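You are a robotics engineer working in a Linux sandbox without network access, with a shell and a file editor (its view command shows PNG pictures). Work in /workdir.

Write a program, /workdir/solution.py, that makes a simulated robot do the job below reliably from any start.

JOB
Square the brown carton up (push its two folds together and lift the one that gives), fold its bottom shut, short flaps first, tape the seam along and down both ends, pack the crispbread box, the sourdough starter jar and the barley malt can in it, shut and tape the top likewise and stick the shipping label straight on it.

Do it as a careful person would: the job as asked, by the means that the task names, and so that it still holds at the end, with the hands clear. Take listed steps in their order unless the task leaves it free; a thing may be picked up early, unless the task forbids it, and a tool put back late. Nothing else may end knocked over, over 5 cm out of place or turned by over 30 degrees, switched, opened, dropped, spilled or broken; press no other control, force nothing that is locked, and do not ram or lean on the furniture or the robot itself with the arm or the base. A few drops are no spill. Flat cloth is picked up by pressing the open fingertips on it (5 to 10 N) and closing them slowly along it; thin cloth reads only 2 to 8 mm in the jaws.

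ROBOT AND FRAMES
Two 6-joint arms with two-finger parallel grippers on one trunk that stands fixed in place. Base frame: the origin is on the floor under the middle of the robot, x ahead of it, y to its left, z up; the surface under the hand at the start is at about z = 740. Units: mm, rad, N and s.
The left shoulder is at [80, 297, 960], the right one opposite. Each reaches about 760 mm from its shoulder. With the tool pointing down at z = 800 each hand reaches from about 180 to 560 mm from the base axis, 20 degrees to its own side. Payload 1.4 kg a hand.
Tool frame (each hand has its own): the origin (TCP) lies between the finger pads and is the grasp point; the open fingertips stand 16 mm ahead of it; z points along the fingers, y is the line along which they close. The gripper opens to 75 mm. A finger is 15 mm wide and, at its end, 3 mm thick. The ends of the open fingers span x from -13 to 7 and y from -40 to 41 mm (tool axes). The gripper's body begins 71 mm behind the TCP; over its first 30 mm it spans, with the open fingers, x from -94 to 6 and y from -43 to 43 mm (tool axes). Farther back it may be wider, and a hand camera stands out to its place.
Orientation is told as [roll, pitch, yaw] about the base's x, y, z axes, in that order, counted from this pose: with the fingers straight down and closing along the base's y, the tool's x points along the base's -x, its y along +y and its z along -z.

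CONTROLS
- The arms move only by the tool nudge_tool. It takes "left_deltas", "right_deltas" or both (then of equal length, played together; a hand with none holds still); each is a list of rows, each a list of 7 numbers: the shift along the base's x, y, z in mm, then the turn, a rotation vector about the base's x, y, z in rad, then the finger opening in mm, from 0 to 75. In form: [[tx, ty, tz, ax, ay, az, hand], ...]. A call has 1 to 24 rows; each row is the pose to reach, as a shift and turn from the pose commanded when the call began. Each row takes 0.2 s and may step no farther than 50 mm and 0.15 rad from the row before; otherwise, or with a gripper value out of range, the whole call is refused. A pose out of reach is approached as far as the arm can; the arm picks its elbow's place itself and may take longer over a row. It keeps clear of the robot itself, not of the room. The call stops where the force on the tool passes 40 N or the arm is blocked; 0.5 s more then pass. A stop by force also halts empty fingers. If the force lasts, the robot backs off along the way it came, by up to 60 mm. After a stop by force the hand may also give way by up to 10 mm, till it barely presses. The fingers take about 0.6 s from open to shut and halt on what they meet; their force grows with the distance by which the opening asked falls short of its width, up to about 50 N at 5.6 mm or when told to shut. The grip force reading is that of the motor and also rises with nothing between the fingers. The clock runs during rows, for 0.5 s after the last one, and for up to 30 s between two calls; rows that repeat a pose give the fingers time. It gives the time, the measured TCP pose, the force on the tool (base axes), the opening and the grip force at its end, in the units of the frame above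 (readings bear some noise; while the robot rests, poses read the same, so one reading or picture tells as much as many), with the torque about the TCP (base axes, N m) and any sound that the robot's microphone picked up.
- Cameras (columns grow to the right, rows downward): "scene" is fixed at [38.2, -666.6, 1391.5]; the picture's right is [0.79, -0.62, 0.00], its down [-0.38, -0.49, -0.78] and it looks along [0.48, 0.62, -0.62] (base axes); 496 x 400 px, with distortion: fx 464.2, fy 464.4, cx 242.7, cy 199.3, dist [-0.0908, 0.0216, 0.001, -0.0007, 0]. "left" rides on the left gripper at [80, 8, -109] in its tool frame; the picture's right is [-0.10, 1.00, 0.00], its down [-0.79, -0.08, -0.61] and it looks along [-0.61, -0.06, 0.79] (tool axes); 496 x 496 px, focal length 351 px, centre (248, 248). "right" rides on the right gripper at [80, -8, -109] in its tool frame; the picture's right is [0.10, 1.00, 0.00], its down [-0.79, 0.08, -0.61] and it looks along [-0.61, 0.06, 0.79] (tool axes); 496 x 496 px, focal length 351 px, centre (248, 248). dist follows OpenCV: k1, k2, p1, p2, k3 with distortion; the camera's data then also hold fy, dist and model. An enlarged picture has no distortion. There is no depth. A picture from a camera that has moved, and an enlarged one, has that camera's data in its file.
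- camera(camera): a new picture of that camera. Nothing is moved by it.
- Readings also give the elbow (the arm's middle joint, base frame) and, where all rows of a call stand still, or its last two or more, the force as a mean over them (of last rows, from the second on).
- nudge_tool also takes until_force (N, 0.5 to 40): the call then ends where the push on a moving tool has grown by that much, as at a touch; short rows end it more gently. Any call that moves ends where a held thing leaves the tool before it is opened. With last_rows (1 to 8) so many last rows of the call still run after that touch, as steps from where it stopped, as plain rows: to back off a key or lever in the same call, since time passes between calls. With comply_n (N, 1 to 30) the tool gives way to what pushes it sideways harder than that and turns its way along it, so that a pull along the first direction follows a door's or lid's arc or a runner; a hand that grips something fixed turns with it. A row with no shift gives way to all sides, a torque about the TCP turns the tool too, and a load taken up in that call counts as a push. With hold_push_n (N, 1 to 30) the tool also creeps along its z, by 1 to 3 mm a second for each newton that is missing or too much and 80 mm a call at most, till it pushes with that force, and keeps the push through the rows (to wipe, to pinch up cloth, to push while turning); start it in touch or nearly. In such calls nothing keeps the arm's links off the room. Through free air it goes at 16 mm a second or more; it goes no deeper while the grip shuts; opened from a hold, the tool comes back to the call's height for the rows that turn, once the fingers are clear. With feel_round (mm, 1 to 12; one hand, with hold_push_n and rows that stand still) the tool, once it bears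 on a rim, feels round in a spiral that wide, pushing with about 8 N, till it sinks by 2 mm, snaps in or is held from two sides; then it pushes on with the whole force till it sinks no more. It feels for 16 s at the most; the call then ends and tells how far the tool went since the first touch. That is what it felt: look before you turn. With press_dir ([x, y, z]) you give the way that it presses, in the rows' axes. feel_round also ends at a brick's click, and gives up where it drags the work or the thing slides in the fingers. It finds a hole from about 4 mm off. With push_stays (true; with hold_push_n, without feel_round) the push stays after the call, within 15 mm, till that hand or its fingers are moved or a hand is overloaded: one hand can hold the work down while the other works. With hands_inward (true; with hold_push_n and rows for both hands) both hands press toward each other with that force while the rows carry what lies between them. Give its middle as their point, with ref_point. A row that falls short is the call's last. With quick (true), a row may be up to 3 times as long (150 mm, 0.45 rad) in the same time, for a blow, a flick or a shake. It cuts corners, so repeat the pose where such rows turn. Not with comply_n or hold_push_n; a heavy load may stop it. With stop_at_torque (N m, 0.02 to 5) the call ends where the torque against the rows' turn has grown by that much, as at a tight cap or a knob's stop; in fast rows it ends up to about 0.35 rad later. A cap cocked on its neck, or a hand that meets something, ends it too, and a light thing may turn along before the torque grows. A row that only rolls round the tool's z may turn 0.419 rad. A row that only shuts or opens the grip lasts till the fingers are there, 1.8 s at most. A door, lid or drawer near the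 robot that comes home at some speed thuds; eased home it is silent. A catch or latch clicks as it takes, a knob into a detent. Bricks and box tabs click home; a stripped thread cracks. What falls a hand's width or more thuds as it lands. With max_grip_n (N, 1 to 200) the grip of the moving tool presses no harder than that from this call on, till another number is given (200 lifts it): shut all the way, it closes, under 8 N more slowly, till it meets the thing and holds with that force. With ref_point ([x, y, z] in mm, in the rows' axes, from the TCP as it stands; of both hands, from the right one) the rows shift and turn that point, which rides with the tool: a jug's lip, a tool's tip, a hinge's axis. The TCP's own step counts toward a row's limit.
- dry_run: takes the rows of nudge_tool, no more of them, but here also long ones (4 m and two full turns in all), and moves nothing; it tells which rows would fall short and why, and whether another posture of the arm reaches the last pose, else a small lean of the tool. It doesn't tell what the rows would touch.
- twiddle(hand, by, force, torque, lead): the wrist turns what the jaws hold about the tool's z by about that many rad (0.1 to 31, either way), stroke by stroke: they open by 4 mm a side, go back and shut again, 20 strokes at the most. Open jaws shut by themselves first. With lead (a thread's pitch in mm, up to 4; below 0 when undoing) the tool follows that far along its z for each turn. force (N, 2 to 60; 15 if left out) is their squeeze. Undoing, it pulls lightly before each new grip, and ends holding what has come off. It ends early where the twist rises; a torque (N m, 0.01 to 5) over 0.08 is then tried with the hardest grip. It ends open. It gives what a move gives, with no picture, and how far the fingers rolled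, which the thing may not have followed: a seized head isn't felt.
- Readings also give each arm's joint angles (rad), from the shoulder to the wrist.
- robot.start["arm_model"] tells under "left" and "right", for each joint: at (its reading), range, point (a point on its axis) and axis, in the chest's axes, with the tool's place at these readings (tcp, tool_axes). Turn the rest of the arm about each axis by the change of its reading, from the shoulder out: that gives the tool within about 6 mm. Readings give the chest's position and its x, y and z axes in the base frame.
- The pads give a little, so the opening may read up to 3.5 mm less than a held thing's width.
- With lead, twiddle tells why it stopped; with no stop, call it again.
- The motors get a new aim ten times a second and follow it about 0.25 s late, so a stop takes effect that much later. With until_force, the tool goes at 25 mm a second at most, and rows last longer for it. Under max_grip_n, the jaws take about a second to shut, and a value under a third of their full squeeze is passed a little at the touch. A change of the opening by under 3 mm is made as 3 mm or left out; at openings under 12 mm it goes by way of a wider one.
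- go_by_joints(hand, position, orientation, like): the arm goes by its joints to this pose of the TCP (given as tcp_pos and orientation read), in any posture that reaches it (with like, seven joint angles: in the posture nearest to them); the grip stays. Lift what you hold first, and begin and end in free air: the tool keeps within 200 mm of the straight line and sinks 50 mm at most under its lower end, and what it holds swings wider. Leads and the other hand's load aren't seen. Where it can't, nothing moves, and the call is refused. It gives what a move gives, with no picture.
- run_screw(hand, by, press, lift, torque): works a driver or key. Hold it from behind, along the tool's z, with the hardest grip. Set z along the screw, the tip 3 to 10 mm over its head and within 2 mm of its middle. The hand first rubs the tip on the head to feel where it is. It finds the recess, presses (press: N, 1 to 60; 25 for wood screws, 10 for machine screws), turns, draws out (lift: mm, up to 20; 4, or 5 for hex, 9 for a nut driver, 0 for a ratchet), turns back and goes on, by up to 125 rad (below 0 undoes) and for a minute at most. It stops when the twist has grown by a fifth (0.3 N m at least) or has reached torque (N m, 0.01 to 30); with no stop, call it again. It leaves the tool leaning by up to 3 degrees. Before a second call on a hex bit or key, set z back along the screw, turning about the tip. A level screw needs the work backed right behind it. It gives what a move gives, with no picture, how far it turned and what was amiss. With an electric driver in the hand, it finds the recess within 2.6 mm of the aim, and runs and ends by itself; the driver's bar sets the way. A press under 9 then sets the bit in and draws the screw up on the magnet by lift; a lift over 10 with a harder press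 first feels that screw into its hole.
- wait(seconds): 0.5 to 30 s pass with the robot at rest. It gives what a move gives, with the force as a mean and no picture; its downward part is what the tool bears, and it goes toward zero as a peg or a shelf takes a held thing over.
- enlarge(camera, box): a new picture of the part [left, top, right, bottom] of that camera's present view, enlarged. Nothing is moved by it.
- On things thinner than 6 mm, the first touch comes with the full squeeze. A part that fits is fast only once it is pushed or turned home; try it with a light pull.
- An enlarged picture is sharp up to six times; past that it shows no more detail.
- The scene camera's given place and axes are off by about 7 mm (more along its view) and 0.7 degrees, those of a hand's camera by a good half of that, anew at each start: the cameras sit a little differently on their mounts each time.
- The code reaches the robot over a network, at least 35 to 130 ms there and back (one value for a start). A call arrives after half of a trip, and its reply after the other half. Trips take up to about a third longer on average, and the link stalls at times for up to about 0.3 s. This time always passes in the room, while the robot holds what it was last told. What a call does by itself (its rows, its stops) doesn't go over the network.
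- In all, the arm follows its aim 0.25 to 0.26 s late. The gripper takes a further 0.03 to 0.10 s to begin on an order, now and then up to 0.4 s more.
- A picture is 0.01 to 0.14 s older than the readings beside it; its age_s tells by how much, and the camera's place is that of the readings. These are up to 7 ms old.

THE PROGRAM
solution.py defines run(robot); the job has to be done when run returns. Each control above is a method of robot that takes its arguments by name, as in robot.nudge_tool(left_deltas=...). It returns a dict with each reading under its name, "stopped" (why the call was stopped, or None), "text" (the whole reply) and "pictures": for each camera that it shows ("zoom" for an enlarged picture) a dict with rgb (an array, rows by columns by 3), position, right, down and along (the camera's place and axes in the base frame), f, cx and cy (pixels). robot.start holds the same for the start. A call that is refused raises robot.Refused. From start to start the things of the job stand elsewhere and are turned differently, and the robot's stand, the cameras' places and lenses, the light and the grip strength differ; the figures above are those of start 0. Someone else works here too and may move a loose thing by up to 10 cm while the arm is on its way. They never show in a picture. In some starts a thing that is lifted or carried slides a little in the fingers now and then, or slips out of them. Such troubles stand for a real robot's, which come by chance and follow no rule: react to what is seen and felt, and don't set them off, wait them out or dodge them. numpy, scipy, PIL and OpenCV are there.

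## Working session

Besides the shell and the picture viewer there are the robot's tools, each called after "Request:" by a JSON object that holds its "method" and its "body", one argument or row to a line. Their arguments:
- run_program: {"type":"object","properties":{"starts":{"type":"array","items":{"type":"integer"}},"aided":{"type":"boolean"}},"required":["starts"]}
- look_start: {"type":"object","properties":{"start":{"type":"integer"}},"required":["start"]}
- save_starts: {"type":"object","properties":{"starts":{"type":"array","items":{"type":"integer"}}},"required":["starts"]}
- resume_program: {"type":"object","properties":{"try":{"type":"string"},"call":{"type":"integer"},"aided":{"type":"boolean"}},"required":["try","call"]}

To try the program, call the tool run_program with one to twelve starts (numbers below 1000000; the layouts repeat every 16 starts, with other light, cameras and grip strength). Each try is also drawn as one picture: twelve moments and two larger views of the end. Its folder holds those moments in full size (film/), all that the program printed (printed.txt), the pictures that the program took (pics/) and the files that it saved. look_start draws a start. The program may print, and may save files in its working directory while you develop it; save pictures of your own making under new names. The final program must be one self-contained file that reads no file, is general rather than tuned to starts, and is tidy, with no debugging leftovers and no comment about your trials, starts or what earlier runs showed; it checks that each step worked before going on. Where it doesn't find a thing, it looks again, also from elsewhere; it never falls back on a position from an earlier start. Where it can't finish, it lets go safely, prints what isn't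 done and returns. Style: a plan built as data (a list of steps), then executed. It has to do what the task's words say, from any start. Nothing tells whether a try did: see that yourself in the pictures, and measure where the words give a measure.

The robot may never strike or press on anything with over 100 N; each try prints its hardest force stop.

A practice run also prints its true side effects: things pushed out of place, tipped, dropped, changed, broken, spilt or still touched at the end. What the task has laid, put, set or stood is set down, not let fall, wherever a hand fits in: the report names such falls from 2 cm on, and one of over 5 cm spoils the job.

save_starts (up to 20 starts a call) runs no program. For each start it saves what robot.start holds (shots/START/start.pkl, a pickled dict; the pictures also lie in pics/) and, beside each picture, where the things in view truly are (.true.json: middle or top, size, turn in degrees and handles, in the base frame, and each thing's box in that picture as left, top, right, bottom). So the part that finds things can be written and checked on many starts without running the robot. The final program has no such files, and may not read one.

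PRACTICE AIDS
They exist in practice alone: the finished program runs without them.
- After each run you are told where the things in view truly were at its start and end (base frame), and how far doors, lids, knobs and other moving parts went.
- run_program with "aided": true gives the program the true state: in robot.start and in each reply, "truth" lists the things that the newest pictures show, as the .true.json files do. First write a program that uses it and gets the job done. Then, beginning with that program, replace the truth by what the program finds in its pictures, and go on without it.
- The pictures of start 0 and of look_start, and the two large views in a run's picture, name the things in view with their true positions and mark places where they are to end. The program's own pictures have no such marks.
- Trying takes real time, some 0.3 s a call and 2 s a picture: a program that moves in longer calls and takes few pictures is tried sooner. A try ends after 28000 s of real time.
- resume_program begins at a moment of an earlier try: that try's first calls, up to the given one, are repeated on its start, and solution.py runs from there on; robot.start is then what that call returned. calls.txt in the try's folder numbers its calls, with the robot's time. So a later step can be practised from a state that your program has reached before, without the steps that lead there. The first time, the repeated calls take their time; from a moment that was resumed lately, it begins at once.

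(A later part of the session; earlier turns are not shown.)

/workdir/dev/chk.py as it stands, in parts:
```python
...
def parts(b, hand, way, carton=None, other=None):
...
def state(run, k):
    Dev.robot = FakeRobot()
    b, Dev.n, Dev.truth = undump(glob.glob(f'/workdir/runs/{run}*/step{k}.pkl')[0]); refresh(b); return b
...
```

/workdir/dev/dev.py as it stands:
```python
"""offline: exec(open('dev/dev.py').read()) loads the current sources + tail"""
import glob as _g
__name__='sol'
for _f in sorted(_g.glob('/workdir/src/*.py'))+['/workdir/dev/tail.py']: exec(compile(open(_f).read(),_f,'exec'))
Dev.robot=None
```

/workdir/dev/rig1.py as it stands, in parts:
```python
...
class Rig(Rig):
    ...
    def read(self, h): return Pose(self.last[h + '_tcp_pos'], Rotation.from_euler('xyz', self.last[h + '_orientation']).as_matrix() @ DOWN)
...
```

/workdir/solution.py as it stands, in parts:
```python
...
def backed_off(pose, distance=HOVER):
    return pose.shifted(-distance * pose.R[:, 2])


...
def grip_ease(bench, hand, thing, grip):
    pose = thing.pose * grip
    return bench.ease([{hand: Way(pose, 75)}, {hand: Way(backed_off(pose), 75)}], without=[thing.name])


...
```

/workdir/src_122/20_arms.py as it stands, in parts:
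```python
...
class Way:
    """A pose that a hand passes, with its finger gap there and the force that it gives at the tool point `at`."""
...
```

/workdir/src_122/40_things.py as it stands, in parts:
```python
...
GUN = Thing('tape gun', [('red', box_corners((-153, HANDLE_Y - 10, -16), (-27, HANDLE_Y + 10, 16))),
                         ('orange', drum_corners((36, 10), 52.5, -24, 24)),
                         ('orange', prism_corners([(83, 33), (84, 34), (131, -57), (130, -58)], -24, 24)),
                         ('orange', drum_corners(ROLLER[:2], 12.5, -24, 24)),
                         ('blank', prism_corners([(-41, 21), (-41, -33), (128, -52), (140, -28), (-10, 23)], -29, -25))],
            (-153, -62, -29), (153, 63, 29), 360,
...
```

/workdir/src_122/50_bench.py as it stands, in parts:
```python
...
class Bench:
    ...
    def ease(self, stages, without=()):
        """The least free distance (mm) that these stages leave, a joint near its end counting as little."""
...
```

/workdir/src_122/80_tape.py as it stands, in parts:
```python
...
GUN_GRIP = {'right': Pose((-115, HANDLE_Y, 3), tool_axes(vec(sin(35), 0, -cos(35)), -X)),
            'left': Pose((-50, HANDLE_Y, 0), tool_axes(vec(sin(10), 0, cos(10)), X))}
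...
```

```bash
cd /workdir; cat src/90_plan.py src/40_things.py; cat dev/tail.py dev/build dev/exp_full.py
```

```text
# ---------------------------------------------------------------- the plan

# A step that fails is tried again, beginning `back` steps before it. The job goes on without a step that is not `needed`.
Step = collections.namedtuple('Step', 'name action arguments back needed', defaults=({}, 0, True))
TRIES = 4


def taping(end):
    return [Step(f'fetch the tape gun for the {end}', fetch_gun),
            Step(f'tape the {end}', tape, back=1),
            Step(f'put the tape gun back after the {end}', put_gun_back, needed=end != 'top'),
            Step(f'check the tape on the {end}', check_tape, back=3)]


def clear_hands(bench):
    bench.go(HOME)


PLAN = [
    Step('find the things', survey),
    Step('clear a place for the carton', clear_place),
    Step('lay the carton ready', lay_ready),
    Step('square the carton up', square_up, back=1),
    Step('stand the carton bottom up', tumble, dict(end_up=BOTTOM), back=1),
    Step('fold the short bottom flaps', fold_short_flaps),
    Step('fold the long bottom flaps', fold_long_flaps),
    *taping('bottom'),
    Step('stand the carton upright', tumble, dict(end_up=TOP)),
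    Step('pack the jar', pack, dict(good=JAR, hand='right', lean=42, entry=(69, 5, 0), place=(72, 15))),
    Step('push the jar into the corner', corner_jar),
    Step('pack the can', pack, dict(good=CAN, hand='right', lean=37, entry=(69, -24, 0), place=(56, -20)), back=1),
    Step('pack the crispbread', pack, dict(good=CRISPBREAD, hand='left', lean=16, shift=-33, entry=(-18, 0, -90), place=(-4, 0))),
    Step('fold the top flaps', fold_top_flaps),
    *taping('top'),
    Step('lay the label on the carton', lay_label),
    Step('press the label down', press_label, back=1),
    Step('clear the hands', clear_hands),
]


def recover(bench):
    """After a mishap: frees the hands, and finds out where the carton is and what has slipped from the fingers."""
    arms = bench.arms
    for hand, thing in list(bench.held.items()):
        if thing.weight and not bench.grips(hand, thing):
            bench.release(hand)
            bench.lost[thing.name] = arms.tip(hand)
    arms.ease_off()
    for hand, thing in list(bench.held.items()):
        if thing.name in [good.name for good in GOODS]:
            carry_to(bench, hand, bench.homes[thing.name])
    if bench.ends is not None:
        bench.inspect()
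    for name, place in list(bench.lost.items()):
        if name != GUN.name and is_in_carton(bench, RESTINGS[name][0], place):
            bench.packed.add(name)
        elif not bench.retrieve(name):
            raise Trouble(f'the {name} is not to be seen')
        del bench.lost[name]


def carry_out(bench, plan, mishaps):
    """Works through the plan, and gives the steps that are not done."""
    number, failures, skipped, upset = 0, collections.Counter(), [], False
    while number < len(plan):
        step = plan[number]
        try:
            if upset:
                recover(bench)
            upset = False
            step.action(bench, **step.arguments)
            number += 1
        except mishaps as mishap:
            print(f'Could not {step.name}: {mishap}.')
            failures[number] += 1
            if failures[number] < TRIES:
                number -= step.back * (not upset)
            elif step.needed or bench.held:
                break
            else:
                skipped.append(step)
                bench.lost.clear()
                number += 1
            upset = True
    return skipped + plan[number:]


def put_tool_down(bench):
    if any(thing.name == GUN.name for thing in bench.held.values()):
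        put_gun_back(bench)


def run(robot):
    bench, mishaps = Bench(robot), (Trouble, robot.Refused, ValueError, LookupError)
    left = carry_out(bench, PLAN, mishaps)
    if left:
        for action in (recover, put_tool_down, clear_hands):
            with contextlib.suppress(*mishaps):
                action(bench)
        print('Not done:', '; '.join(step.name for step in left))
    else:
        print('The carton is packed, taped and labelled.')


# ---------------------------------------------------------------- the things

class Thing:
    """A rigid thing on the table: coloured convex parts and the box that bounds it, in its own axes."""

    least_match = 0.45
    plane = np.eye(3)

    def __init__(self, name, shapes, low, high, period, balls=(), weight=0.0, handle=None, squeeze=20):
        self.name, self.shapes, self.low, self.high = name, shapes, vec(*low), vec(*high)
        self.period, self.round_one = period, period == 0
        self.balls, self.weight, self.squeeze, self.kind = np.array(balls, float), weight, squeeze, self
        self.grip_y, self.width = handle or (0.0, 2 * self.high[1])
        self.girth = 2 * float(np.sum(self.high[:2] - self.low[:2]))
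        self.spread = vec(30, 30, 0.01 if self.round_one else 15)
        self.pose = Pose((0, 0, TABLE - self.low[2]))

    def moved(self, pose):
        twin = object.__new__(type(self))
        twin.__dict__.update(self.__dict__, pose=pose)
        return twin

    def varied(self, values):
        return self.moved(self.pose.turned(self.plane[:, 2], values[2]).shifted(self.plane[:, :2] @ values[:2]))

    def toppled(self):
        """The thing fallen over about its y."""
        twin = self.moved(Pose(level(self.pose.p, TABLE + self.high[0]), turn(Y, 90)))
        twin.period, twin.spread = 360, vec(30, 30, 15)
        return twin

    @property
    def upright(self):
        return self.pose.R[2, 2] > 0.9

    def between(self, tool):
        """The thing, given in tool axes, as it may lie between the jaws of a tool with that pose."""
        twin = self.moved(tool * self.pose)
        twin.plane, twin.spread, twin.least_match = tool.R[:, [2, 0, 1]], vec(12, 12, 8), 0.25
        return twin

    def parts(self):
        return [(kind, self.pose(corners)) for kind, corners in self.shapes]

    def block(self):
        return block(self.pose, self.low, self.high)

    def blocks(self):
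        return [self.block()]

    def footprint(self):
        """Points round the box that bounds it, just above the table."""
        pose, half = self.block()
        corners = pose(CORNERS * half)
        return np.array([level(a + share * (b - a), TABLE + 5) for a, b in itertools.combinations(corners, 2)
                         for share in (0, 0.25, 0.5, 0.75, 1)])


JAR = Thing('sourdough starter jar', [('green', drum_corners((0, 0), 27, 24, 36))],
            (-27, -27, -36), (27, 27, 36), 0, [(0, 0, z, 29) for z in (-12, 14)], 1.5)
CAN = Thing('barley malt can', [('red', drum_corners((0, 0), 26, -33, 33)), ('blank', drum_corners((0, 0), 28, 33, 41))],
            (-26, -26, -35), (26, 26, 35), 0, [(0, 0, z, 28) for z in (-12, 14)], 1.5)
CRISPBREAD, FLAT_CRISPBREAD = (
    Thing('crispbread box', [('blue', box_corners(-half, half))], -half, half, 180,
          [(x, (half[1] - 24) * side, (half[2] - 21) * side, 28) for x in (-33, 0, 33) for side in (-1, 1)], 1.0)
    for half in (vec(55, 24, 33), vec(55, 33, 24)))
GOODS = (CRISPBREAD, JAR, CAN)

# The tape gun's axes: x toward its nose, y toward its blade, z up as it lies.
HANDLE_Y, ROLLER = -18.3, vec(140, -49, 0)
GUN = Thing('tape gun', [('red', box_corners((-153, HANDLE_Y - 10, -16), (-27, HANDLE_Y + 10, 16))),
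                         ('orange', drum_corners((36, 10), 52.5, -24, 24)),
                         ('orange', prism_corners([(83, 33), (84, 34), (131, -57), (130, -58)], -24, 24)),
                         ('orange', drum_corners(ROLLER[:2], 12.5, -24, 24)),
                         ('blank', prism_corners([(-41, 21), (-41, -33), (128, -52), (140, -28), (-10, 23)], -29, -25))],
            (-153, -62, -29), (153, 63, 29), 360,
            [(x, HANDLE_Y, 0, 19) for x in range(-137, -20, 28)] + [(36, 10, 0, 57), (95, -25, 0, 30), (132, -40, 0, 27)],
            4.4, (HANDLE_Y, 20.0), FULL_GRIP)

# How a thing may lie after it has slipped from the fingers.
RESTINGS = {GUN.name: [GUN], JAR.name: [JAR, JAR.toppled()], CAN.name: [CAN, CAN.toppled()],
            CRISPBREAD.name: [CRISPBREAD, FLAT_CRISPBREAD, CRISPBREAD.toppled()]}

# The feeder's x points from the label's free end, which is toward the robot, to its far end; the label's middle is its origin.
FEEDER = Thing('label feeder', [('dark', box_corners((-22, -59, -75), (84, 59, -1))),
                                ('pale', box_corners((-26, -38, -0.1), (57, 38, 0))),
                                ('blank', box_corners((-60, -42, -3), (-22, 42, 1)))], (-57, -60, -75), (85, 60, 1), 180)

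LONG, WIDE, CARD, FLAP = 220.0, 150.0, 3.5, 75.0
LONG_WALL, SHORT_WALL = 50.7, 47.0
BOTTOM, TOP = 0, 1
LONG_WALLS, SHORT_WALLS = [0, 2], [1, 3]
# Where flaps come to rest: when they have been folded down, and when they have been pressed right back.
SPRUNG, CREASED = 52.0, 92.0


class Carton(Thing):
    """Axes: x along the long walls, y from the bottom to the top. Walls 0 and 2 are long, 1 and 3 short.

    `fold` is the angle between the walls, `flaps[end, wall]` how far each flap is folded in.
    """

    def __init__(self):
        self.name, self.girth, self.period, self.round_one = 'carton', 1100.0, 360, False
        self.pose, self.fold, self.flaps = Pose(), 2.0, np.zeros((2, 4))
        self.loose, self.spread = [], vec(30, 30, 10, 0.01)

    def posed(self, pose=None, fold=None):
        """The carton so placed, resting on the table."""
        twin = self.moved(self.pose if pose is None else pose)
        twin.fold, twin.flaps = self.fold if fold is None else fold, self.flaps.copy()
        twin.pose = twin.pose.shifted((TABLE - twin.pose(twin.slabs())[..., 2].min()) * Z)
        return twin

    def doubting(self, fold=0.01, flaps=(), by=15.0):
        """The carton with its fold and these flaps to be measured too."""
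        twin = self.moved(self.pose)
        twin.loose, twin.spread = list(flaps), vec(30, 30, 10, fold, *[by] * len(flaps))
        return twin

    def varied(self, values):
        twin = self.posed(super().varied(values).pose, self.fold + values[3])
        for flap, change in zip(self.loose, values[4:]):
            twin.flaps[flap] += change
        return twin

    def with_flaps(self, walls, angles):
        """The carton with these flaps of its upper end so folded."""
        twin = self.posed().doubting()
        twin.flaps[self.upper_end, walls] = angles
        return twin

    def sheared(self, fold):
        """The lying carton with that fold, its lower wall staying where it is."""
        return self.posed(self.pose.shifted(WIDE / 2 * (cos(fold) - cos(self.fold)) * self.pose.R[:, 0]), fold)

    def rivals(self):
        """The other states in which a step may have left the carton at this place."""
        if not self.standing:
            return [self.sheared(fold).doubting(fold=15) for fold in (2, 25, 55, 85)]
        loose = [(self.upper_end, wall) for wall in LONG_WALLS]
        return [self.with_flaps(LONG_WALLS, angles).doubting(3, loose, 8)
                for angles in (*itertools.product((0, SPRUNG), repeat=2), (90, 90))]

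    def creases(self):
        slope = WIDE / 2 * vec(cos(self.fold), 0, sin(self.fold))
        return np.array([a * LONG / 2 * X + b * slope for a, b in ((-1, -1), (1, -1), (1, 1), (-1, 1))])

    def slabs(self):
        """Corners of the four walls, each followed by its bottom flap and its top flap."""
        creases, slabs, shares = self.creases(), [], (CORNERS + 1) / 2
        for wall in range(4):
            start, span = creases[wall], creases[(wall + 1) % 4] - creases[wall]
            along, half = unit(span), SHORT_WALL if wall % 2 else LONG_WALL
            out = vec(along[2], 0, -along[0])
            slabs.append(start - half * Y + shares @ [span, 2 * half * Y, CARD * out])
            for end, up in ((BOTTOM, -Y), (TOP, Y)):
                c, s = cos(self.flaps[end, wall]), sin(self.flaps[end, wall])
                face = c * out + s * up
                slabs.append(start + 3 * along + half * up + CARD / 2 * (out - face)
                             + shares @ [span - 6 * along, FLAP * (c * up - s * out), CARD * face])
        return np.array(slabs)

    def hinge(self, end, wall):
        """The middle of a flap's hinge; x points into the carton and z along the open flap."""
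        start, finish = self.creases()[[wall, (wall + 1) % 4]]
        along, up = unit(finish - start), Y if end == TOP else -Y
        inward = vec(-along[2], 0, along[0])
        return self.pose * Pose((start + finish - CARD * inward) / 2 + (SHORT_WALL if wall % 2 else LONG_WALL) * up,
                                np.column_stack([inward, np.cross(up, inward), up]))

    def facing(self, direction, walls=range(4)):
        """The wall whose outside looks most nearly that way."""
        return min(walls, key=lambda wall: self.hinge(TOP, wall).R[:, 0] @ direction)

    @property
    def upper_end(self):
        return TOP if self.pose.R[2, 1] > 0 else BOTTOM

    @property
    def standing(self):
        return abs(self.pose.R[2, 1]) > 0.9

    @property
    def upper_flaps(self):
        return self.flaps[self.upper_end]

    def lid(self):
        """The middle of the shut upper end; x points along the seam toward the robot."""
        return lying(*(self.pose.p + (LONG_WALL + CARD / 2) * Z), 180 + wrap(self.pose.yaw, 180))

    def floor(self):
        """The middle of the floor inside; x points along the long walls away from the robot."""
        return lying(*level(self.pose.p, TABLE + 2 * CARD + 1), wrap(self.pose.yaw, 180))

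    def parts(self):
        return [('card', corners) for corners in self.pose(self.slabs())]

    def block(self):
        corners = self.slabs().reshape(-1, 3)
        return block(self.pose, corners.min(0), corners.max(0))

    def blocks(self):
        """One block for each wall and flap."""
        parts = []
        for corners in self.pose(self.slabs()):
            sides = corners[[4, 2, 1]] - corners[0]
            sizes = np.linalg.norm(sides, axis=1)
            parts.append((Pose(corners.mean(0), sides.T / sizes), sizes / 2))
        return parts


# ================================================================ DEV ONLY
import pickle, sys, time, glob, os, traceback
np.set_printoptions(precision=1, suppress=True, linewidth=170)
sys.modules.setdefault(__name__, sys.modules.get(__name__) or type(sys)(__name__))
class Dev:
    trace = False; least = (9,); n = 0; truth = {}; seen = set(); log = []; t0 = time.time(); arms = None
def f1(v): return '[' + ' '.join('%.1f' % x for x in np.ravel(v)) + ']'
def note(r):
    Dev.seen = set()
    for t in r.get('truth') or []:
        k = t['name'].replace('brown carton ', ''); Dev.truth[k] = t; Dev.seen.add(k)
_call = Arms.call
def call(self, control, **kw):
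    Dev.arms = self
    r = _call(self, control, **kw); Dev.n += 1; note(r)
    if Dev.trace and control == 'nudge_tool':
        T = true_carton(); tips = [T[0].inv()(self.tip(h)) for h in HANDS] if T else []
        print(f'[{Dev.n}]', ' '.join(f'{h[0]} {f1(self.tip(h))} Fy {self.force(h)[1]:.1f}' for h in HANDS), '| on', *map(f1, tips), 'fold %.0f' % T[1] if T else '', 'ex%s ey%s' % tuple((100 * T[0].R[:, k]).round().astype(int) for k in (0, 1)) if T else '')
    for l in r['text'].split('\n'):
        if control not in ('camera', 'enlarge') and l.strip() and not l.startswith(('clock', 'left_', 'right_', 'chest', 'right joints allow', 'left joints allow', 'truth', 'stops so')): print(f'  [{Dev.n}] >>', l[:170])
    return r
Arms.call = call
_rows = Arms.rows_for
def rows_for(self, steps):
    for h in HANDS:
        rooms = [self.joints(h, s[h].pose) for s in steps if h in s]
        if rooms: q, r = min(rooms, key=lambda a: a[1]); Dev.least = min(Dev.least, (r, h[0], int(np.argmin(np.minimum(q - JOINT_RANGE[:, 0], JOINT_RANGE[:, 1] - q))) + 1 if np.min(np.minimum(q - JOINT_RANGE[:, 0], JOINT_RANGE[:, 1] - q)) < r + 1e-6 else 0))
        if rooms and min(r for _, r in rooms) < 0.0: q, r = min(rooms, key=lambda a: a[1]); print(f'  !! {h} room {r:.2f} q', ' '.join('%.2f' % x for x in q))
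    return _rows(self, steps)
Arms.rows_for = rows_for
class Pick(pickle.Pickler):
    def reducer_override(self, o):
        return NotImplemented
    def persistent_id(self, o):
        if isinstance(o, type) and o.__name__ in globals() and globals()[o.__name__] is o and o.__module__ == __name__: return o.__name__
        if Dev.arms is not None and o is Dev.arms.robot: return 'ROBOT'
class Unpick(pickle.Unpickler):
    def persistent_load(self, k): return Dev.robot if k == 'ROBOT' else globals()[k]
def dump(o, path):
    with open(path, 'wb') as f: Pick(f).dump(o)
def undump(path):
    return Unpick(open(path, 'rb')).load()
def view_state(self):
    d = dict(self.__dict__); d['maps'] = {}; d['rgb'] = np.round(self.rgb - 4).clip(0, 255).astype(np.uint8); return d
def view_set(self, d):
    self.__dict__.update(d); self.rgb = self.rgb.astype(np.float32) + 4
View.__getstate__ = view_state; View.__setstate__ = view_set
def show(tag='', hands=HANDS):
    a = Dev.arms
    for h in hands:
        m = a.pose(h); g = a.aim(h)
        print(f"[{Dev.n}] {tag} {h[0]} tip={f1(m(TIP))} e={f1(m.p - g.p)} eR={f1(np.degrees(rotvec(m.R @ g.R.T)))} F={f1(a.force(h))} gap={a.opening(h)}")
def true_carton():
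    t = Dev.truth; k = [k for k in ('back wall', 'left wall', 'right wall') if k in Dev.seen]
    if not k: return None
    ey = -unit(t[k[0]]['axis']); ex = None
    for f, sg in (('back bottom flap', 1), ('front bottom flap', -1), ('back top flap', -1), ('front top flap', 1)):
        if f in Dev.seen: ex = sg * unit(t[f]['axis'])
    if ex is None: return None
    ex = unit(ex - ey * (ex @ ey)); R = np.column_stack([ex, ey, np.cross(ex, ey)])
    a = t[k[0]]['now'] if k[0] != 'back wall' else 180 - t[k[0]]['now']
    off = {'back wall': vec(75 * cos(a), 0, 75 * sin(a) + 1.75), 'left wall': vec(-110 - 1.75 * sin(a), 0, 1.75 * cos(a)), 'right wall': vec(110 + 1.75 * sin(a), 0, -1.75 * cos(a))}[k[0]]
    return Pose(vec(*t[k[0]]['centre']) - R @ off, R), a
def box(tag=''):
    t = Dev.truth; T = true_carton()
    s = ' '.join(f"{''.join(w[0] for w in k.split())}={t[k]['now']:.0f}{'' if k in Dev.seen else '?'}" for k in sorted(t) if 'now' in t[k] and 'flap' in k and abs(t[k]['now']) > 3)
    print(f"[{Dev.n}] {tag} true", (f"{f1(T[0].p)} ex{(T[0].R[:,0]*100).round().astype(int)} ey{(T[0].R[:,1]*100).round().astype(int)} yaw {T[0].yaw:.1f} fold {T[1]:.0f}" if T else '-'), s)
def true_of(name):
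    for k, t in Dev.truth.items():
        if name in k and 'goal' not in k and 'centre' in t: return f"{t['centre']} y{t.get('yaw')} t{t.get('tilt')}{'' if k in Dev.seen else '(old)'}"
def draw(thing, views, errors):
    out = []
    for v in views:
        im = np.ascontiguousarray((v.rgb - 4).clip(0, 255).astype(np.uint8)); e = v.eye(errors)
        for th in (thing if isinstance(thing, list) else [thing]):
            o = Outline(v, e, th.parts(), 4.0)
            for p in o.uv:
                if 0 <= p[0] < im.shape[1] and 0 <= p[1] < im.shape[0]: cv2.circle(im, (int(p[0]), int(p[1])), 1, (0, 255, 0), -1)
        s = 496 / max(im.shape[:2]); im = cv2.resize(im, None, fx=s, fy=s); c = np.zeros((496, 496, 3), np.uint8); c[:im.shape[0], :im.shape[1]] = im[:496, :496]; out.append(c)
    return out
def sheet(ims, path='/workdir/tmp/a.png', cols=4, scale=1.0):
    cols = min(cols, len(ims)); ims = ims + [0 * ims[0]] * (-len(ims) % cols)
    W = np.vstack([np.hstack(ims[i:i + cols]) for i in range(0, len(ims), cols)])
    cv2.imwrite(path, cv2.resize(W, None, fx=scale, fy=scale, interpolation=cv2.INTER_AREA)[:, :, ::-1])
def begin(robot):
    sys.stdout = open('log.txt', 'w', buffering=1); Dev.robot = robot; Dev.t0 = time.time(); note(robot.start)
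Dev.split = False; Dev.sheets = True; Dev.mock = False
def truth_line(th):
    if th.name == 'carton':
        T = true_carton(); s = f"carton {f1(th.pose.p)} yaw {th.pose.yaw:.1f} fold {th.fold:.0f} flaps {th.flaps.round().astype(int).tolist()}"
        if T: s += f" | err {f1(th.pose.p - T[0].p)} {np.degrees(th.pose.gap_to(T[0])[1]):.1f}deg fold {T[1]:.0f} " + ' '.join(f"{''.join(w[0] for w in k.split()[:2])}={t['now']:.0f}{'' if k in Dev.seen else '?'}" for k, t in sorted(Dev.truth.items()) if 'now' in t and 'flap' in k and abs(t['now']) > 3)
        return s
    k = {'tape gun': 'red tape gun', 'label feeder': 'shipping label'}.get(th.name, th.name); t = Dev.truth.get(k)
    return f"{th.name} {f1(th.pose.p)} yaw {th.pose.yaw:.1f}" + (f" | err {f1(th.pose.p - t['centre'])} yaw {t.get('yaw')} tilt {t.get('tilt')}{'' if k in Dev.seen else ' (old)'}" if t else '')
_measure = Bench.measure
def measure(self, thing, views, *a, **k):
    r = _measure(self, thing, views, *a, **k)
    print(f'[{Dev.n}] see', (truth_line(r) + f' m={r.match:.2f} moved {r.pose.gap_to(thing.pose)[0]:.0f}') if r else f'{thing.name} NOT FOUND; expected ' + truth_line(thing))
    if thing.name == 'carton' and self.packed and Dev.truth and self.carton.upper_flaps.max() < 20 and not Dev.mock: goods(self)
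    if Dev.sheets: sheet(draw(r or thing, views, self.arms.errors), f'see{Dev.n:03d}.jpg', scale=0.8)
    for h, th in self.held.items():
        if th.name in Dev.seen: print('   held', truth_line(th.moved(self.arms.pose(h) * th.pose)), 'my tilt %.0f' % np.degrees(np.arccos((self.arms.pose(h) * th.pose).R[2, 2])))
    return r
Bench.measure = measure
_find = Bench.find
def find(self, thing, views):
    r = _find(self, thing, views)
    if not Dev.mock and (r is None or r.match < 0.6):
        print(f'[{Dev.n}] find', thing.name, r and 'm=%.2f' % r.match); self.arms.reply = {a: b for a, b in self.arms.reply.items() if a != 'pictures'}
        dump((self, thing, views), f'find{Dev.n:03d}_{thing.name.split()[-1]}.pkl')
    return r
Bench.find = find
_lih = Bench.look_in_hand
def look_in_hand(self, hand, cameras):
    before = self.held[hand].pose; fit = self.eyes.fit; got = []
    def spy(thing, views, *a, **k): r = fit(thing, views, *a, **k); got.append((r, thing, views)); return r
    self.eyes.fit = spy
    try: r = _lih(self, hand, cameras)
    finally: del self.eyes.fit
    w = r.moved(self.arms.pose(hand) * r.pose); ms = [round(g[0].match, 2) if g[0] else 0 for g in got]; got = got[int(np.argmax(ms))]; print('   fits', ms)
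    print(f'[{Dev.n}] in {hand}', truth_line(w), 'my tilt %.1f' % np.degrees(np.arccos(w.pose.R[2, 2])), 'grip at', f1(r.pose.inv().p), 'change', f1(r.pose.p - before.p), f1(np.degrees(rotvec(r.pose.R @ before.R.T))), 'm=%.2f doubt %s' % (got[0].match, f1(got[0].doubt)) if got[0] else 'NOT FOUND', 'gap', self.arms.opening(hand))
    if Dev.sheets: sheet(draw(w, got[2], self.arms.errors), f'see{Dev.n:03d}.jpg', scale=0.8)
    return r
Bench.look_in_hand = look_in_hand
_run = Arms.run
def run_stages(self, *stages, **k):
    contact = any(norm(w.force) > 0 for s in stages for w in s.values())
    if Dev.split and contact and len(stages) > 1:
        for s in stages: _run(self, s, **k); show('', list(s)); box(true_of('tape gun') if 'left' in s and self.load['left'].weight > 4 else '')
    else:
        try: _run(self, *stages, **k)
        finally:
            if not Dev.mock and (contact or Dev.split or len(stages) < 4): show('', [h for h in HANDS if any(h in s for s in stages)])
Arms.run = run_stages
def refresh(bench):
    for proto in (GUN, FEEDER, *GOODS):
        for th in [*bench.things.values(), *bench.held.values()]:
            if th.name == proto.name and np.allclose(th.high, proto.high) and th.period == proto.period: th.__dict__.update(proto.__dict__, pose=th.pose)
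    if not hasattr(bench, 'prise_height'): bench.prise_height = 9.5
    if not hasattr(bench, 'landings'): bench.landings = []
    if not hasattr(bench, 'awkward'): bench.awkward = set()
    bench.eyes.things = bench.things; bench.lost = {}
    if not hasattr(bench.arms, 'most_grip'): bench.arms.most_grip = dict.fromkeys(HANDS, 200)
    if not hasattr(bench, 'homes'):
        bench.homes = {GUN.name: bench.gun_home}; bench.lost = set(); bench.packed = set(bench.packed); bench.sights = []; bench.landing = None
def dev_plan(robot, resume=None, stop=99, plan=None, first=None):
    """resume=(run, pickle name); first = plan index to begin at"""
    begin(robot); plan = list(plan or PLAN); first = first or 0
    if resume:
        bench, Dev.n, Dev.truth = undump(glob.glob(f'/workdir/runs/{resume[0]}*/step{resume[1]}.pkl')[0]); Dev.arms = bench.arms
        refresh(bench)
        if not first and plan == list(PLAN): first = int(str(resume[1]).split('_')[0])
    else: bench = Bench(robot); Dev.arms = bench.arms
    began, times = [], collections.Counter()
    def mark(k, name):
        bench.arms.reply = {a: b for a, b in bench.arms.reply.items() if a != 'pictures'}
        sights, bench.sights = bench.sights, []
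        dump((bench, Dev.n, Dev.truth), f'step{k}{"_%d" % times[k] if times[k] else ""}.pkl'); times[k] += 1; bench.sights = sights
        print(f"== step {k} after call {Dev.n} clock {bench.arms.reply['clock']} real {time.time() - Dev.t0:.0f}", name)
    def wrapped(k, step):
        def action(b, **kw):
            if k < first and not began: return
            began.append(k); mark(k, step.name)
            try: step.action(b, **kw)
            except Exception as e:
                print('TROUBLE', k, repr(e)[:150], ' < '.join(f'{f.name}:{f.lineno}' for f in traceback.extract_tb(e.__traceback__)[:0:-1])); box(); raise
            if Dev.least[0] < 0.12: print('   least room step', k, '%.2f %s J%d' % Dev.least)
            Dev.least = (9,)
            if step.action is survey:
                print('edge', bench.edge, 'ends', f1(bench.ends))
                for th in bench.things.values(): print('  ', truth_line(th), 'm=%.2f' % th.match)
        return step._replace(action=action)
    try: left = carry_out(bench, [wrapped(k, s) for k, s in enumerate(plan[:stop])], (Trouble, robot.Refused, ValueError))
    except Exception: print('Error', traceback.format_exc()[-900:]); left = ['crash']
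    mark(min(stop, len(plan)) if not left else 99, 'END' + (' FAILED' if left else ''))
    return bench
_recover = recover
def recover(bench):
    print(f'== recover after call {Dev.n}'); _recover(bench); print('   recovered; held', {h: t.name for h, t in bench.held.items()}, 'packed', bench.packed)
_check_tape = check_tape
def tape_log(bench):
    carton = bench.carton
    strip = [(along, 1) for along in range(-100, 101, 20)] + [(LONG / 2 + CARD, -drop) for drop in (15, 25, 35)]
    for name, acr in (('on', (-12, -6, 6, 12)), ('off', (-55, -48, 48, 55))):
        spots = carton.lid()(np.array([[(along, across, height) for across in acr] for along, height in strip]))
        for v in bench.sights: print('   tape', name, v.camera, (100 * np.nan_to_num(bench.eyes.shade([v], spots, 'orange')).mean(1)).astype(int))
def check_tape(bench):
    try: _check_tape(bench)
    except Trouble as e:
        print('TROUBLE (ignored)', e)
    tape_log(bench)
PLAN = [s._replace(action=check_tape) if s.action is _check_tape else s for s in PLAN]
def goods(b):
    T = true_carton(); F = b.carton.moved(T[0]).floor() if T else b.carton.floor()
    for g in GOODS:
        t = Dev.truth.get(g.name)
        if t and g.name in b.packed: print('    goods', g.name, f1(F.inv()(vec(*t['centre']))), true_of(g.name))
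def tell(b):
    sheet(sum([draw(b.carton, [b.eyes.hand_view(h)], b.arms.errors) for h in HANDS], []) + draw(b.carton, [b.eyes.scene_view(b.carton.pose.p, 400)], b.arms.errors), f'see{Dev.n:03d}.jpg', scale=0.8)
    goods(b); box()
TELL = Step('tell', tell); SPLIT = Step('split', lambda b: setattr(Dev, 'split', True)); UNSPLIT = Step('unsplit', lambda b: setattr(Dev, 'split', False))
def go_on(robot, run, k, steps): return dev_plan(robot, resume=(run, k), plan=[TELL] * 50 + list(steps), first=50)
def snap(b, cam, point, width, name):
    """an enlarged picture round a point"""
    a = b.arms
    if cam == 'scene': v = b.eyes.scene_view(point, width)
    else:
        v = b.eyes.hand_view(cam)
        if width:
            uv, d = v.pixels(v.eye(a.errors), point); s = min(496, v.focal * width / float(d)); c = np.clip(uv - s / 2, 0, 496 - s)
            v = View(a, cam, a.call('enlarge', camera=cam, box=[int(k) for k in (*c, *(c + s))])['pictures']['zoom'], b.eyes.whites)
    cv2.imwrite(f'snap{Dev.n:03d}_{name}.png', (v.rgb - 4).clip(0, 255).astype(np.uint8)[:, :, ::-1]); return v
def lab(tag=''):
    t = Dev.truth['shipping label']; print(f'[{Dev.n}] {tag} label', {k: v for k, v in t.items() if k not in ('name', 'box')}, 'shipping label' in Dev.seen, 'feeder', true_of('label feeder'), Dev.arms.heard); Dev.arms.heard = ''
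#!/usr/bin/env python3
"""build [final] : src/*.py (+ dev/tail.py + dev/exp.py) -> solution.py"""
import glob, sys
s=''.join(open(f).read() for f in sorted(glob.glob('/workdir/src/*.py')))
if 'final' not in sys.argv: s+=open('/workdir/dev/tail.py').read()+open('/workdir/dev/exp.py').read()
open('/workdir/solution.py','w').write(s); compile(s,'solution.py','exec'); print(s.count('\n'),'lines')
TRIES = 3
_tumble = tumble
def traced(bench, **kw):
    Dev.trace = kw['end_up'] == BOTTOM
    try: _tumble(bench, **kw)
    finally: Dev.trace = False
PLAN = [s._replace(action=traced) if s.action is _tumble else s for s in PLAN]
def run(robot):
    dev_plan(robot)
```

```bash
cd /workdir; ls runs | tail -14; d=$(ls -d runs/123_start157*); ls $d | head; cat $d/printed.txt; sed -n '505,600p' $d/calls.txt | cut -c1-200
```

```text
122_start139
122_start140
122_start141
122_start143
123_start137
123_start138
123_start142
123_start145
123_start146
123_start151
123_start154
123_start157
123_start161
123_start167
calls.txt
film
film.png
pics
printed.txt
solution.py
Could not put the tape gun back after the top: stopped in row 15 (right hand): the held thing left the tool.
Could not put the tape gun back after the top: the fingers have missed the tape gun.
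Could not put the tape gun back after the top: the arms cannot go that way.
Could not put the tape gun back after the top: the fingers have missed the tape gun.
Not done: put the tape gun back after the top
505 890.3 s nudge_tool
506 893.9 s nudge_tool
507 896.1 s nudge_tool
508 899.4 s nudge_tool
509 900.1 s nudge_tool
510 900.9 s nudge_tool
511 901.7 s nudge_tool
512 902.5 s nudge_tool
513 904.1 s nudge_tool
514 908.0 s nudge_tool
515 911.6 s nudge_tool
516 917.6 s nudge_tool
517 917.6 s camera
518 917.7 s camera
519 917.8 s enlarge
520 921.2 s nudge_tool
521 922.8 s nudge_tool
522 923.7 s nudge_tool
523 924.5 s nudge_tool
524 925.3 s nudge_tool
525 926.7 s nudge_tool
526 928.3 s nudge_tool
527 933.9 s nudge_tool
528 936.1 s nudge_tool
529 940.4 s nudge_tool
530 941.4 s nudge_tool
531 942.8 s nudge_tool
532 943.8 s nudge_tool
533 945.8 s nudge_tool
534 946.8 s go_by_joints
535 947.7 s go_by_joints
536 953.5 s nudge_tool
537 953.6 s camera
538 953.7 s camera
539 953.8 s enlarge
540 960.1 s nudge_tool
541 960.2 s camera
542 960.3 s camera
543 960.4 s enlarge
544 973.6 s nudge_tool
545 975.0 s nudge_tool
546 978.8 s nudge_tool
547 979.5 s nudge_tool
548 980.3 s nudge_tool
549 981.1 s nudge_tool
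550 981.2 s camera
551 981.3 s enlarge
552 982.5 s nudge_tool
553 983.3 s nudge_tool
554 984.1 s nudge_tool
555 984.9 s nudge_tool
556 985.7 s nudge_tool
557 986.5 s nudge_tool
558 987.3 s nudge_tool
559 988.0 s nudge_tool
560 988.9 s nudge_tool
561 989.6 s nudge_tool
562 990.9 s nudge_tool
563 991.7 s nudge_tool
564 992.5 s nudge_tool
565 993.6 s nudge_tool
566 995.0 s nudge_tool
567 995.8 s nudge_tool
568 996.6 s nudge_tool
569 997.4 s nudge_tool
570 998.6 s nudge_tool
571 1000.8 s nudge_tool
572 1001.9 s go_by_joints
573 1007.8 s nudge_tool
574 1007.9 s camera
575 1007.9 s camera
576 1008.0 s enlarge
577 1013.4 s nudge_tool
578 1015.1 s nudge_tool
579 1019.1 s nudge_tool
580 1019.9 s nudge_tool
581 1020.7 s nudge_tool
582 1021.5 s nudge_tool
583 1021.5 s camera
584 1021.6 s enlarge
585 1022.9 s nudge_tool
586 1023.7 s nudge_tool
587 1024.5 s nudge_tool
588 1025.3 s nudge_tool
589 1026.1 s nudge_tool
590 1026.9 s nudge_tool
591 1027.7 s nudge_tool
592 1028.7 s nudge_tool
593 1030.3 s nudge_tool
594 1031.1 s nudge_tool
595 1031.9 s nudge_tool
596 1032.7 s nudge_tool
597 1033.7 s nudge_tool
598 1035.9 s nudge_tool
599 1036.9 s go_by_joints
600 1040.7 s nudge_tool
```

```bash
cd /workdir; cat dev/chk.py | head -80; cat src/10_geometry.py | sed -n 1,249p
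```

```text
"""offline helpers: fake bench and stage checks"""
exec(open('/workdir/dev/dev.py').read())
class FakeRobot:
    start = pickle.load(open('/workdir/shots/4/start.pkl', 'rb'))
def fake(edge=300):
    b = Bench(FakeRobot()); b.edge = edge; b.ends = (-450, 450); b.site = vec(450, 0, TABLE); return b
def upside(psi, x=450, y=0, flaps=None):
    c = Carton().posed(Pose((x, y, 866), turn(Z, psi) @ np.column_stack([X, -Z, Y])), 90)
    if flaps is not None: c.flaps[BOTTOM] = flaps
    return c
def upright(psi, x=450, y=0, flaps=None):
    c = Carton(); c.flaps[BOTTOM] = 90
    if flaps is not None: c.flaps[TOP] = flaps
    return c.posed(Pose((x, y, 794), turn(Z, psi) @ np.column_stack([X, Z, -Y])), 90)
def parts(b, hand, way, carton=None, other=None):
    q, room = joints_for(hand, way.pose); gap = way.gap if way.gap is not None else b.arms.gap[hand]
    on = b.arms.on_tool(hand, gap); m, r = arm_balls(hand, q, on); n = len(on)
    keep = np.ones(len(r), bool); keep[[0, 1, 6, 7]] = False
    c = min(off_block(m[keep], r[keep], *k) for k in carton.blocks()) if carton else 99
    room_b = min(off_block(m, r, *k) for k in b.blocks(['carton']))
    body = min(min(off_block(m[:n], r[:n], *k) for k in BODY), off_balls(m[:n], r[:n], m[n:n + 7], r[n:n + 7]))
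    arm = 99 if other is None else off_balls(m, r, *arm_balls(OTHER[hand], joints_for(OTHER[hand], other.pose)[0], b.arms.on_tool(OTHER[hand], other.gap or 0)))
    return room, c, room_b, body, arm, q
def check(b, stages, cartons=None):
    last = {}
    for i, s in enumerate(stages):
        last.update(s); c = cartons[i] if isinstance(cartons, list) else cartons; out = []
        for h, w in s.items():
            p = parts(b, h, w, c, last.get(OTHER[h])); out.append('%s %s room %.2f box %.0f env %.0f body %.0f arm %.0f' % (h[0], w.pose(TIP).round().astype(int), *p[:5]))
        print(i, ' | '.join(out))
def scores(b, hand, poses, carton, gap=0, blocks=None):
    """vectorised: room, box, env, body for many poses"""
    qr = [joints_for(hand, p) for p in poses]; q = np.array([a for a, _ in qr]); room = np.array([r for _, r in qr])
    on = b.arms.on_tool(hand, gap); m, r = arm_balls(hand, q, on); n = len(on)
    keep = np.ones(len(r), bool); keep[[0, 6]] = False
    box = np.min([off_block(m[:, keep], r[keep], *k) for k in carton.blocks()], 0) if carton else 99 + 0 * room
    env = np.min([off_block(m, r, *k) for k in b.blocks(['carton'])], 0)
    body = np.minimum(np.min([off_block(m[:, :n], r[:n], *k) for k in BODY], 0), off_balls(m[:, :n], r[:n], m[:, n:n + 7], r[n:n + 7]))
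    return np.column_stack([room, box, env, body])
def best_axes(b, hand, stations, grid, gap=0, local=TIP, top=5, wb=3.0):
    """stations: (point, rotation applied to R0, carton)"""
    Rs = [down(*g) for g in grid]; S = None
    for point, Q, c in stations:
        s = scores(b, hand, [placed(point, Q @ R, local) for R in Rs], c, gap); S = s if S is None else np.minimum(S, s)
    val = np.min([S[:, 0] * 100, S[:, 1] * wb + 10, S[:, 2], S[:, 3] - 10], 0)
    return [(round(val[i]), tuple(grid[i]), S[i].round(2).tolist()) for i in np.argsort(-val)[:top]]
def state(run, k):
    Dev.robot = FakeRobot()
    b, Dev.n, Dev.truth = undump(glob.glob(f'/workdir/runs/{run}*/step{k}.pkl')[0]); refresh(b); return b
def cmd_sep(b, stages):
    """separation of the arms at the commanded poses"""
    last = {}; out = []
    for s in stages:
        last.update(s)
        if len(last) < 2: continue
        B = []
        for h in HANDS:
            w = last[h]; q = b.arms.command_for(h, b.arms.joints(h, w.pose)[0], w, np.zeros(6)); B += list(arm_balls(h, q, b.arms.on_tool(h, w.gap or 0)))
        out.append(int(off_balls(*B)))
    return out
def still(stage): return {h: Way(w.pose, w.gap) for h, w in stage.items()}
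def both_sep(b, stages): return list(map(min, zip(cmd_sep(b, stages), cmd_sep(b, [still(s) for s in stages]))))
import json
from PIL import Image
def views_at(run, k, n=3, back=0):
    """the bench at the start of step k and the last n pictures before it (arms must not have moved since)"""
    b = state(run, k); d = glob.glob(f'/workdir/runs/{run}*')[0]
    calls = [int(l.split()[0]) for l in open(d + '/calls.txt') if l.split()[-1] in ('camera', 'enlarge')]
    fs = [p for p in sorted(glob.glob(d + '/pics/*.png'), key=lambda p: int(os.path.basename(p).split('_')[0])) if not os.path.basename(p).startswith('000')]
    got = [f for c, f in zip(calls[::-1], fs[::-1]) if c <= Dev.n][:n][::-1]; out = []
    for f in got:
        j = json.load(open(f[:-4] + '.json')); j['rgb'] = np.array(Image.open(f).convert('RGB')); cam = f[:-4].split('_')[-1]
        out.append(View(b.arms, 'scene' if cam == 'zoom' else cam, j, b.eyes.whites))
    Dev.arms = b.arms; Dev.sheets = False
    return b, out
def views_of(run, k, last, n=3, gaps=None):
    """the bench of step k, with the hands where the n pictures up to call `last` were taken"""
    b = state(run, k); d = glob.glob(f'/workdir/runs/{run}*')[0]
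    calls = [int(l.split()[0]) for l in open(d + '/calls.txt') if l.split()[-1] in ('camera', 'enlarge')]
    fs = [p for p in sorted(glob.glob(d + '/pics/*.png'), key=lambda p: int(os.path.basename(p).split('_')[0])) if not os.path.basename(p).startswith('000')]
"""Square a carton up, tape its bottom, pack it, tape its top and label it."""
import collections
import contextlib
import functools
import itertools
import math
import re

import cv2
import numpy as np
from scipy.spatial.transform import Rotation

# ---------------------------------------------------------------- geometry (mm; degrees unless said otherwise)

X, Y, Z = np.eye(3)
DOWN = np.diag([-1.0, 1.0, -1.0])
HANDS = ('left', 'right')
SIDE = {'left': 1.0, 'right': -1.0}
OTHER = {'left': 'right', 'right': 'left'}
TABLE = 740.0
CORNERS = np.array(list(itertools.product((-1.0, 1.0), repeat=3)))


def vec(*values):
    return np.array(values, float)


def norm(v):
    return float(np.linalg.norm(v))


def unit(v):
    return np.asarray(v, float) / norm(v)


def sin(angle):
    return math.sin(math.radians(angle))


def cos(angle):
    return math.cos(math.radians(angle))


def wrap(angle, period=360.0):
    return (angle + period / 2) % period - period / 2


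def heading(angle):
    return vec(cos(angle), sin(angle), 0.0)


def bearing(v):
    return math.degrees(math.atan2(v[1], v[0]))


def level(p, z):
    return vec(p[0], p[1], z)


def skew(v):
    return np.array([[0.0, -v[2], v[1]], [v[2], 0.0, -v[0]], [-v[1], v[0], 0.0]])


def spin(axis, radians):
    """Rotation matrices about a unit axis, for one angle or an array of them."""
    k = skew(axis)
    radians = np.asarray(radians, float)[..., None, None]
    return np.eye(3) + np.sin(radians) * k + (1 - np.cos(radians)) * (k @ k)


def turn(axis, angle):
    return spin(axis, math.radians(angle))


def rotvec(matrix):
    return Rotation.from_matrix(matrix).as_rotvec()


def from_rotvec(v):
    return spin(unit(v), norm(v)) if norm(v) > 1e-12 else np.eye(3)


class Pose:
    """A place p and axes R (as columns) in some frame."""

    def __init__(self, p=(0, 0, 0), R=None):
        self.p = np.array(p, float)
        self.R = np.eye(3) if R is None else np.array(R, float)

    def __mul__(self, other):
        return Pose(self.p + self.R @ other.p, self.R @ other.R)

    def __call__(self, points):
        return np.asarray(points, float) @ self.R.T + self.p

    @property
    def yaw(self):
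        return bearing(self.R[:, 0])

    def inv(self):
        return Pose(-self.R.T @ self.p, self.R.T)

    def shifted(self, shift):
        return Pose(self.p + shift, self.R)

    def turned(self, axis, angle, about=None):
        q = turn(axis, angle)
        about = self.p if about is None else about
        return Pose(about + q @ (self.p - about), q @ self.R)

    def toward(self, other, share):
        return Pose(self.p + share * (other.p - self.p), from_rotvec(share * rotvec(other.R @ self.R.T)) @ self.R)

    def gap_to(self, other):
        """Distance in mm and turn in rad."""
        return norm(other.p - self.p), norm(rotvec(other.R @ self.R.T))


def lying(x, y, z, yaw):
    return Pose((x, y, z), turn(Z, yaw))


def box_corners(low, high):
    return (vec(*low) + high) / 2 + CORNERS * (vec(*high) - low) / 2


def prism_corners(rim, low, high):
    return np.array([(x, y, z) for z in (low, high) for x, y in rim], float)


def drum_corners(centre, radius, low, high):
    return prism_corners([centre + radius * heading(a)[:2] for a in range(0, 360, 15)], low, high)


# ---------------------------------------------------------------- the arms' build (joint angles in rad)

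JOINT_RANGE = np.array([[-2.583, 3.019], [-1.536, 2.059], [0.035, 3.054],
                        [-1.536, 1.536], [0.035, 3.107], [-2.059, 2.059]])
UPPER_ARM, FOREARM, WRIST, HAND = vec(0, 0, 264), vec(245, 0, 60), vec(0, 0, -74), vec(44, 0, 166.3)
FOOT = {hand: vec(60, 300 * SIDE[hand], 960) for hand in HANDS}
TIP = vec(-3, 0, 16)


def arm_chain(hand, q):
    """Joint places, joint axes, and the tool's place and axes, for one set of joint angles or an array of them."""
    s = SIDE[hand]
    plane = spin(Z, -s * q[..., 0])
    upper = plane @ spin(Y, q[..., 1])
    fore = upper @ spin(Y, q[..., 2] - math.pi / 2)
    link = fore @ spin(Y, q[..., 3] - math.pi / 2)
    swung = link @ spin(X, s * (q[..., 4] - math.pi / 2))
    tool = swung @ spin(Z, s * q[..., 5]) @ DOWN
    base = FOOT[hand] + 0 * plane[..., 0]
    shoulder = base + 20 * plane[..., 0]
    elbow = shoulder + upper @ UPPER_ARM
    wrist = elbow + fore @ FOREARM
    centre = wrist + link @ WRIST
    places = np.stack([base, shoulder, elbow, wrist, centre, centre], -2)
    axes = np.stack([-s * plane[..., 2]] + 3 * [plane[..., 1]] + [s * link[..., 0], s * swung[..., 2]], -2)
    return places, axes, centre + tool @ HAND, tool


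def tool_at(hand, q):
    return Pose(*arm_chain(hand, q)[2:])


def jacobian(hand, q, point=None):
    """How a point that rides on the tool shifts (mm) and turns with each joint."""
    places, axes, tcp, _ = arm_chain(hand, q)
    return np.vstack([np.cross(axes, (tcp if point is None else point) - places).T, axes.T])


def joint_torques(hand, q, force, at):
    """Torques (N m) with which the joints give a force at a point of the tool."""
    return jacobian(hand, q, tool_at(hand, q)(at))[:3].T @ force / 1000


def own_weight(hand, q):
    """Torques (N m) with which the joints bear the arm."""
    places, axes, tcp, tool = arm_chain(hand, q)
    masses = ((1.47, (places[1] + places[2]) / 2, 2), (0.98, (places[2] + places[3]) / 2, 3), (0.47, places[3], 3),
              (0.40, places[4], 4), (0.87, tcp + tool @ vec(-39, 0, -101), 6))
    return sum(9.81e-3 * mass * np.cross(axes, place - places)[:, 2] * (np.arange(6) < joints)
               for mass, place, joints in masses)


def joints_for(hand, pose):
    """Joint angles (elbow up) for a tool pose, and the least room to a joint's end (below 0: out of reach).

    A millimetre short of the arm's full stretch counts as 0.01 rad.
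    """
    s = SIDE[hand]
    centre = pose.p - pose.R @ HAND - FOOT[hand]
    swing = math.atan2(centre[1], centre[0])
    local = spin(Z, -swing) @ pose.R
    sideways = math.asin(np.clip(local[1, 2], -1, 1))
    pitch = math.atan2(-local[0, 2], -local[2, 2])
    rest = (spin(Y, pitch) @ spin(X, sideways)).T @ local @ DOWN
    out = math.hypot(centre[0], centre[1]) - 20 - WRIST[2] * math.sin(pitch)
    up = centre[2] - WRIST[2] * math.cos(pitch)
    upper, fore = norm(UPPER_ARM), norm(FOREARM)
    cosine = (out ** 2 + up ** 2 - upper ** 2 - fore ** 2) / (2 * upper * fore)
    bend = math.acos(np.clip(cosine, -1, 1))
    shoulder = math.atan2(out, up) - math.atan2(fore * math.sin(bend), upper + fore * math.cos(bend))
    elbow = bend + math.atan2(FOREARM[2], FOREARM[0])
    q = vec(-s * swing, shoulder, elbow, wrap(pitch + math.pi - shoulder - elbow, 2 * math.pi),
            math.pi / 2 + s * sideways, s * math.atan2(rest[1, 0], rest[0, 0]))
    slack = upper + fore - math.hypot(out, up) - 4
    return q, min(np.min(q - JOINT_RANGE[:, 0]), np.min(JOINT_RANGE[:, 1] - q), slack / 100)


def down(yaw=0.0, lean=0.0, side=0.0):
    """Tool axes: the fingers swing from straight down by `lean` toward the heading `yaw` and by `side` to its left."""
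    return turn(Z, yaw) @ turn(Y, -lean) @ turn(X, side) @ DOWN


def tool_axes(along, back):
    """Tool axes with z along the fingers and x (the camera's side) as near to `back` as can be."""
    z = unit(along)
    x = unit(back - z * np.dot(back, z))
    return np.column_stack([x, np.cross(z, x), z])


def placed(point, R, local=TIP):
    """The tool pose with axes R that puts a point of the tool, by default the fingertips, at a place."""
    return Pose(point - R @ local, R)


def hand_balls(hand, gap):
    """Balls (x, y, z, radius in tool axes) that cover the fingers, the gripper and its camera."""
    s = SIDE[hand]
    finger = ((-3, 12, 5, 0), (-8, -5, 10, -1), (-12, -25, 15, -2), (-6, -56, 14, 7), (-42, -52, 18, 2), (-68, -62, 12, 9))
    balls = [(x, k * (gap / 2 + out), z, r) for k in (1, -1) for x, z, r, out in finger]
    balls += [(x, y, -87, 19) for x in (-77, -44, -11) for y in (-26, 0, 26)]
    balls += [(-44, 0, z, 33) for z in (-120, -145, -166)]
    return np.array(balls + [(85, 8 * s, -120, 19), (55, 6 * s, -130, 9), (25, 3 * s, -138, 9)], float)


def arm_balls(hand, q, on_tool):
    """Middles and radii of balls that cover the arm and what rides on its tool."""
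    places, axes, tcp, tool = arm_chain(hand, q)
    middles = [tcp[..., None, :] + on_tool[:, :3] @ np.swapaxes(tool, -1, -2)]
    radii = [on_tool[:, 3]]
    for first, shares, radius in ((1, np.linspace(0.3, 1, 5), 48), (2, np.linspace(0.14, 1, 7), 42), (3, vec(0.5), 40)):
        start, end = places[..., first, None, :], places[..., first + 1, None, :]
        middles.append(start + shares[:, None] * (end - start))
        radii.append(np.full(len(shares), radius))
    middles.append(places[..., 4, None, :] + SIDE[hand] * vec(40, 68)[:, None] * axes[..., 4, None, :])
    return np.concatenate(middles, -2), np.concatenate(radii + [vec(33, 33)])
```

```bash
cd /workdir; ls -d runs/*/step17.pkl | tr '\n' ' '; cat > tmp/g1.py <<'EOF'
exec(open('/workdir/dev/chk.py').read())
for run in sorted(glob.glob('/workdir/runs/1[012][0-9]_start*/step17.pkl')):
    name = run.split('/')[-2]
    out = []
    for k in (7, 17):
        b = state(name, k); g = b.things[GUN.name]
        pose = g.pose * GUN_GRIP['right']
        e = grip_ease(b, 'right', g, GUN_GRIP['right'])
        e60 = b.ease([{'right': Way(pose, 60)}, {'right': Way(backed_off(pose), 60)}], without=[GUN.name])
        p = parts(b, 'right', Way(pose, 60)); p2 = parts(b, 'right', Way(backed_off(pose), 60))
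        out.append('ease %.0f %.0f room %.2f %.2f body %.0f %.0f' % (e, e60, p[0], p2[0], p[3], p2[3]))
    print(name, int(name.split('start')[1]) % 16, g.pose.p.round(), round(g.pose.yaw), 'edge', b.edge, ' | '.join(out))
EOF
python3 tmp/g1.py 2>&1 | tail -50
```

```text
runs/063_start4/step17.pkl runs/064_start4/step17.pkl runs/065_start4/step17.pkl runs/066_start4/step17.pkl runs/067_start4/step17.pkl runs/068_start4/step17.pkl runs/083_start2/step17.pkl runs/088_start5/step17.pkl runs/089_start5/step17.pkl runs/090_start28/step17.pkl runs/101_start16/step17.pkl runs/101_start17/step17.pkl runs/102_start43/step17.pkl runs/102_start44/step17.pkl runs/104_start24/step17.pkl runs/104_start25/step17.pkl runs/104_start39/step17.pkl runs/104_start61/step17.pkl runs/105_start18/step17.pkl runs/105_start19/step17.pkl runs/105_start20/step17.pkl runs/105_start31/step17.pkl runs/105_start42/step17.pkl runs/105_start46/step17.pkl runs/105_start59/step17.pkl runs/107_start101/step17.pkl runs/107_start104/step17.pkl runs/107_start105/step17.pkl runs/107_start106/step17.pkl runs/107_start108/step17.pkl runs/107_start110/step17.pkl runs/107_start111/step17.pkl runs/107_start97/step17.pkl runs/107_start98/step17.pkl runs/112_start112/step17.pkl runs/112_start114/step17.pkl runs/112_start115/step17.pkl runs/112_start116/step17.pkl runs/112_start117/step17.pkl runs/112_start118/step17.pkl runs/112_start119/step17.pkl runs/112_start124/step17.pkl runs/112_start125/step17.pkl runs/121_start119/step17.pkl runs/121_start120/step17.pkl runs/121_start121/step17.pkl runs/121_start122/step17.pkl runs/121_start123/step17.pkl runs/121_start126/step17.pkl runs/121_start127/step17.pkl runs/121_start129/step17.pkl runs/121_start130/step17.pkl runs/121_start135/step17.pkl Traceback (most recent call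 last):
  File "/workdir/tmp/g1.py", line 6, in <module>
    b = state(name, k); g = b.things[GUN.name]
                            ~~~~~~~~^^^^^^^^^^
KeyError: 'tape gun'
```

```bash
cd /workdir; d=$(ls -d runs/106_start108*); ls $d | tr '\n' ' '; grep -n -E "TROUBLE|recover|== step|Could|find|left the tool" $d/log.txt | tail -30
```

```text
calls.txt film film.png pics printed.txt solution.py grep: runs/106_start108/log.txt: No such file or directory
```

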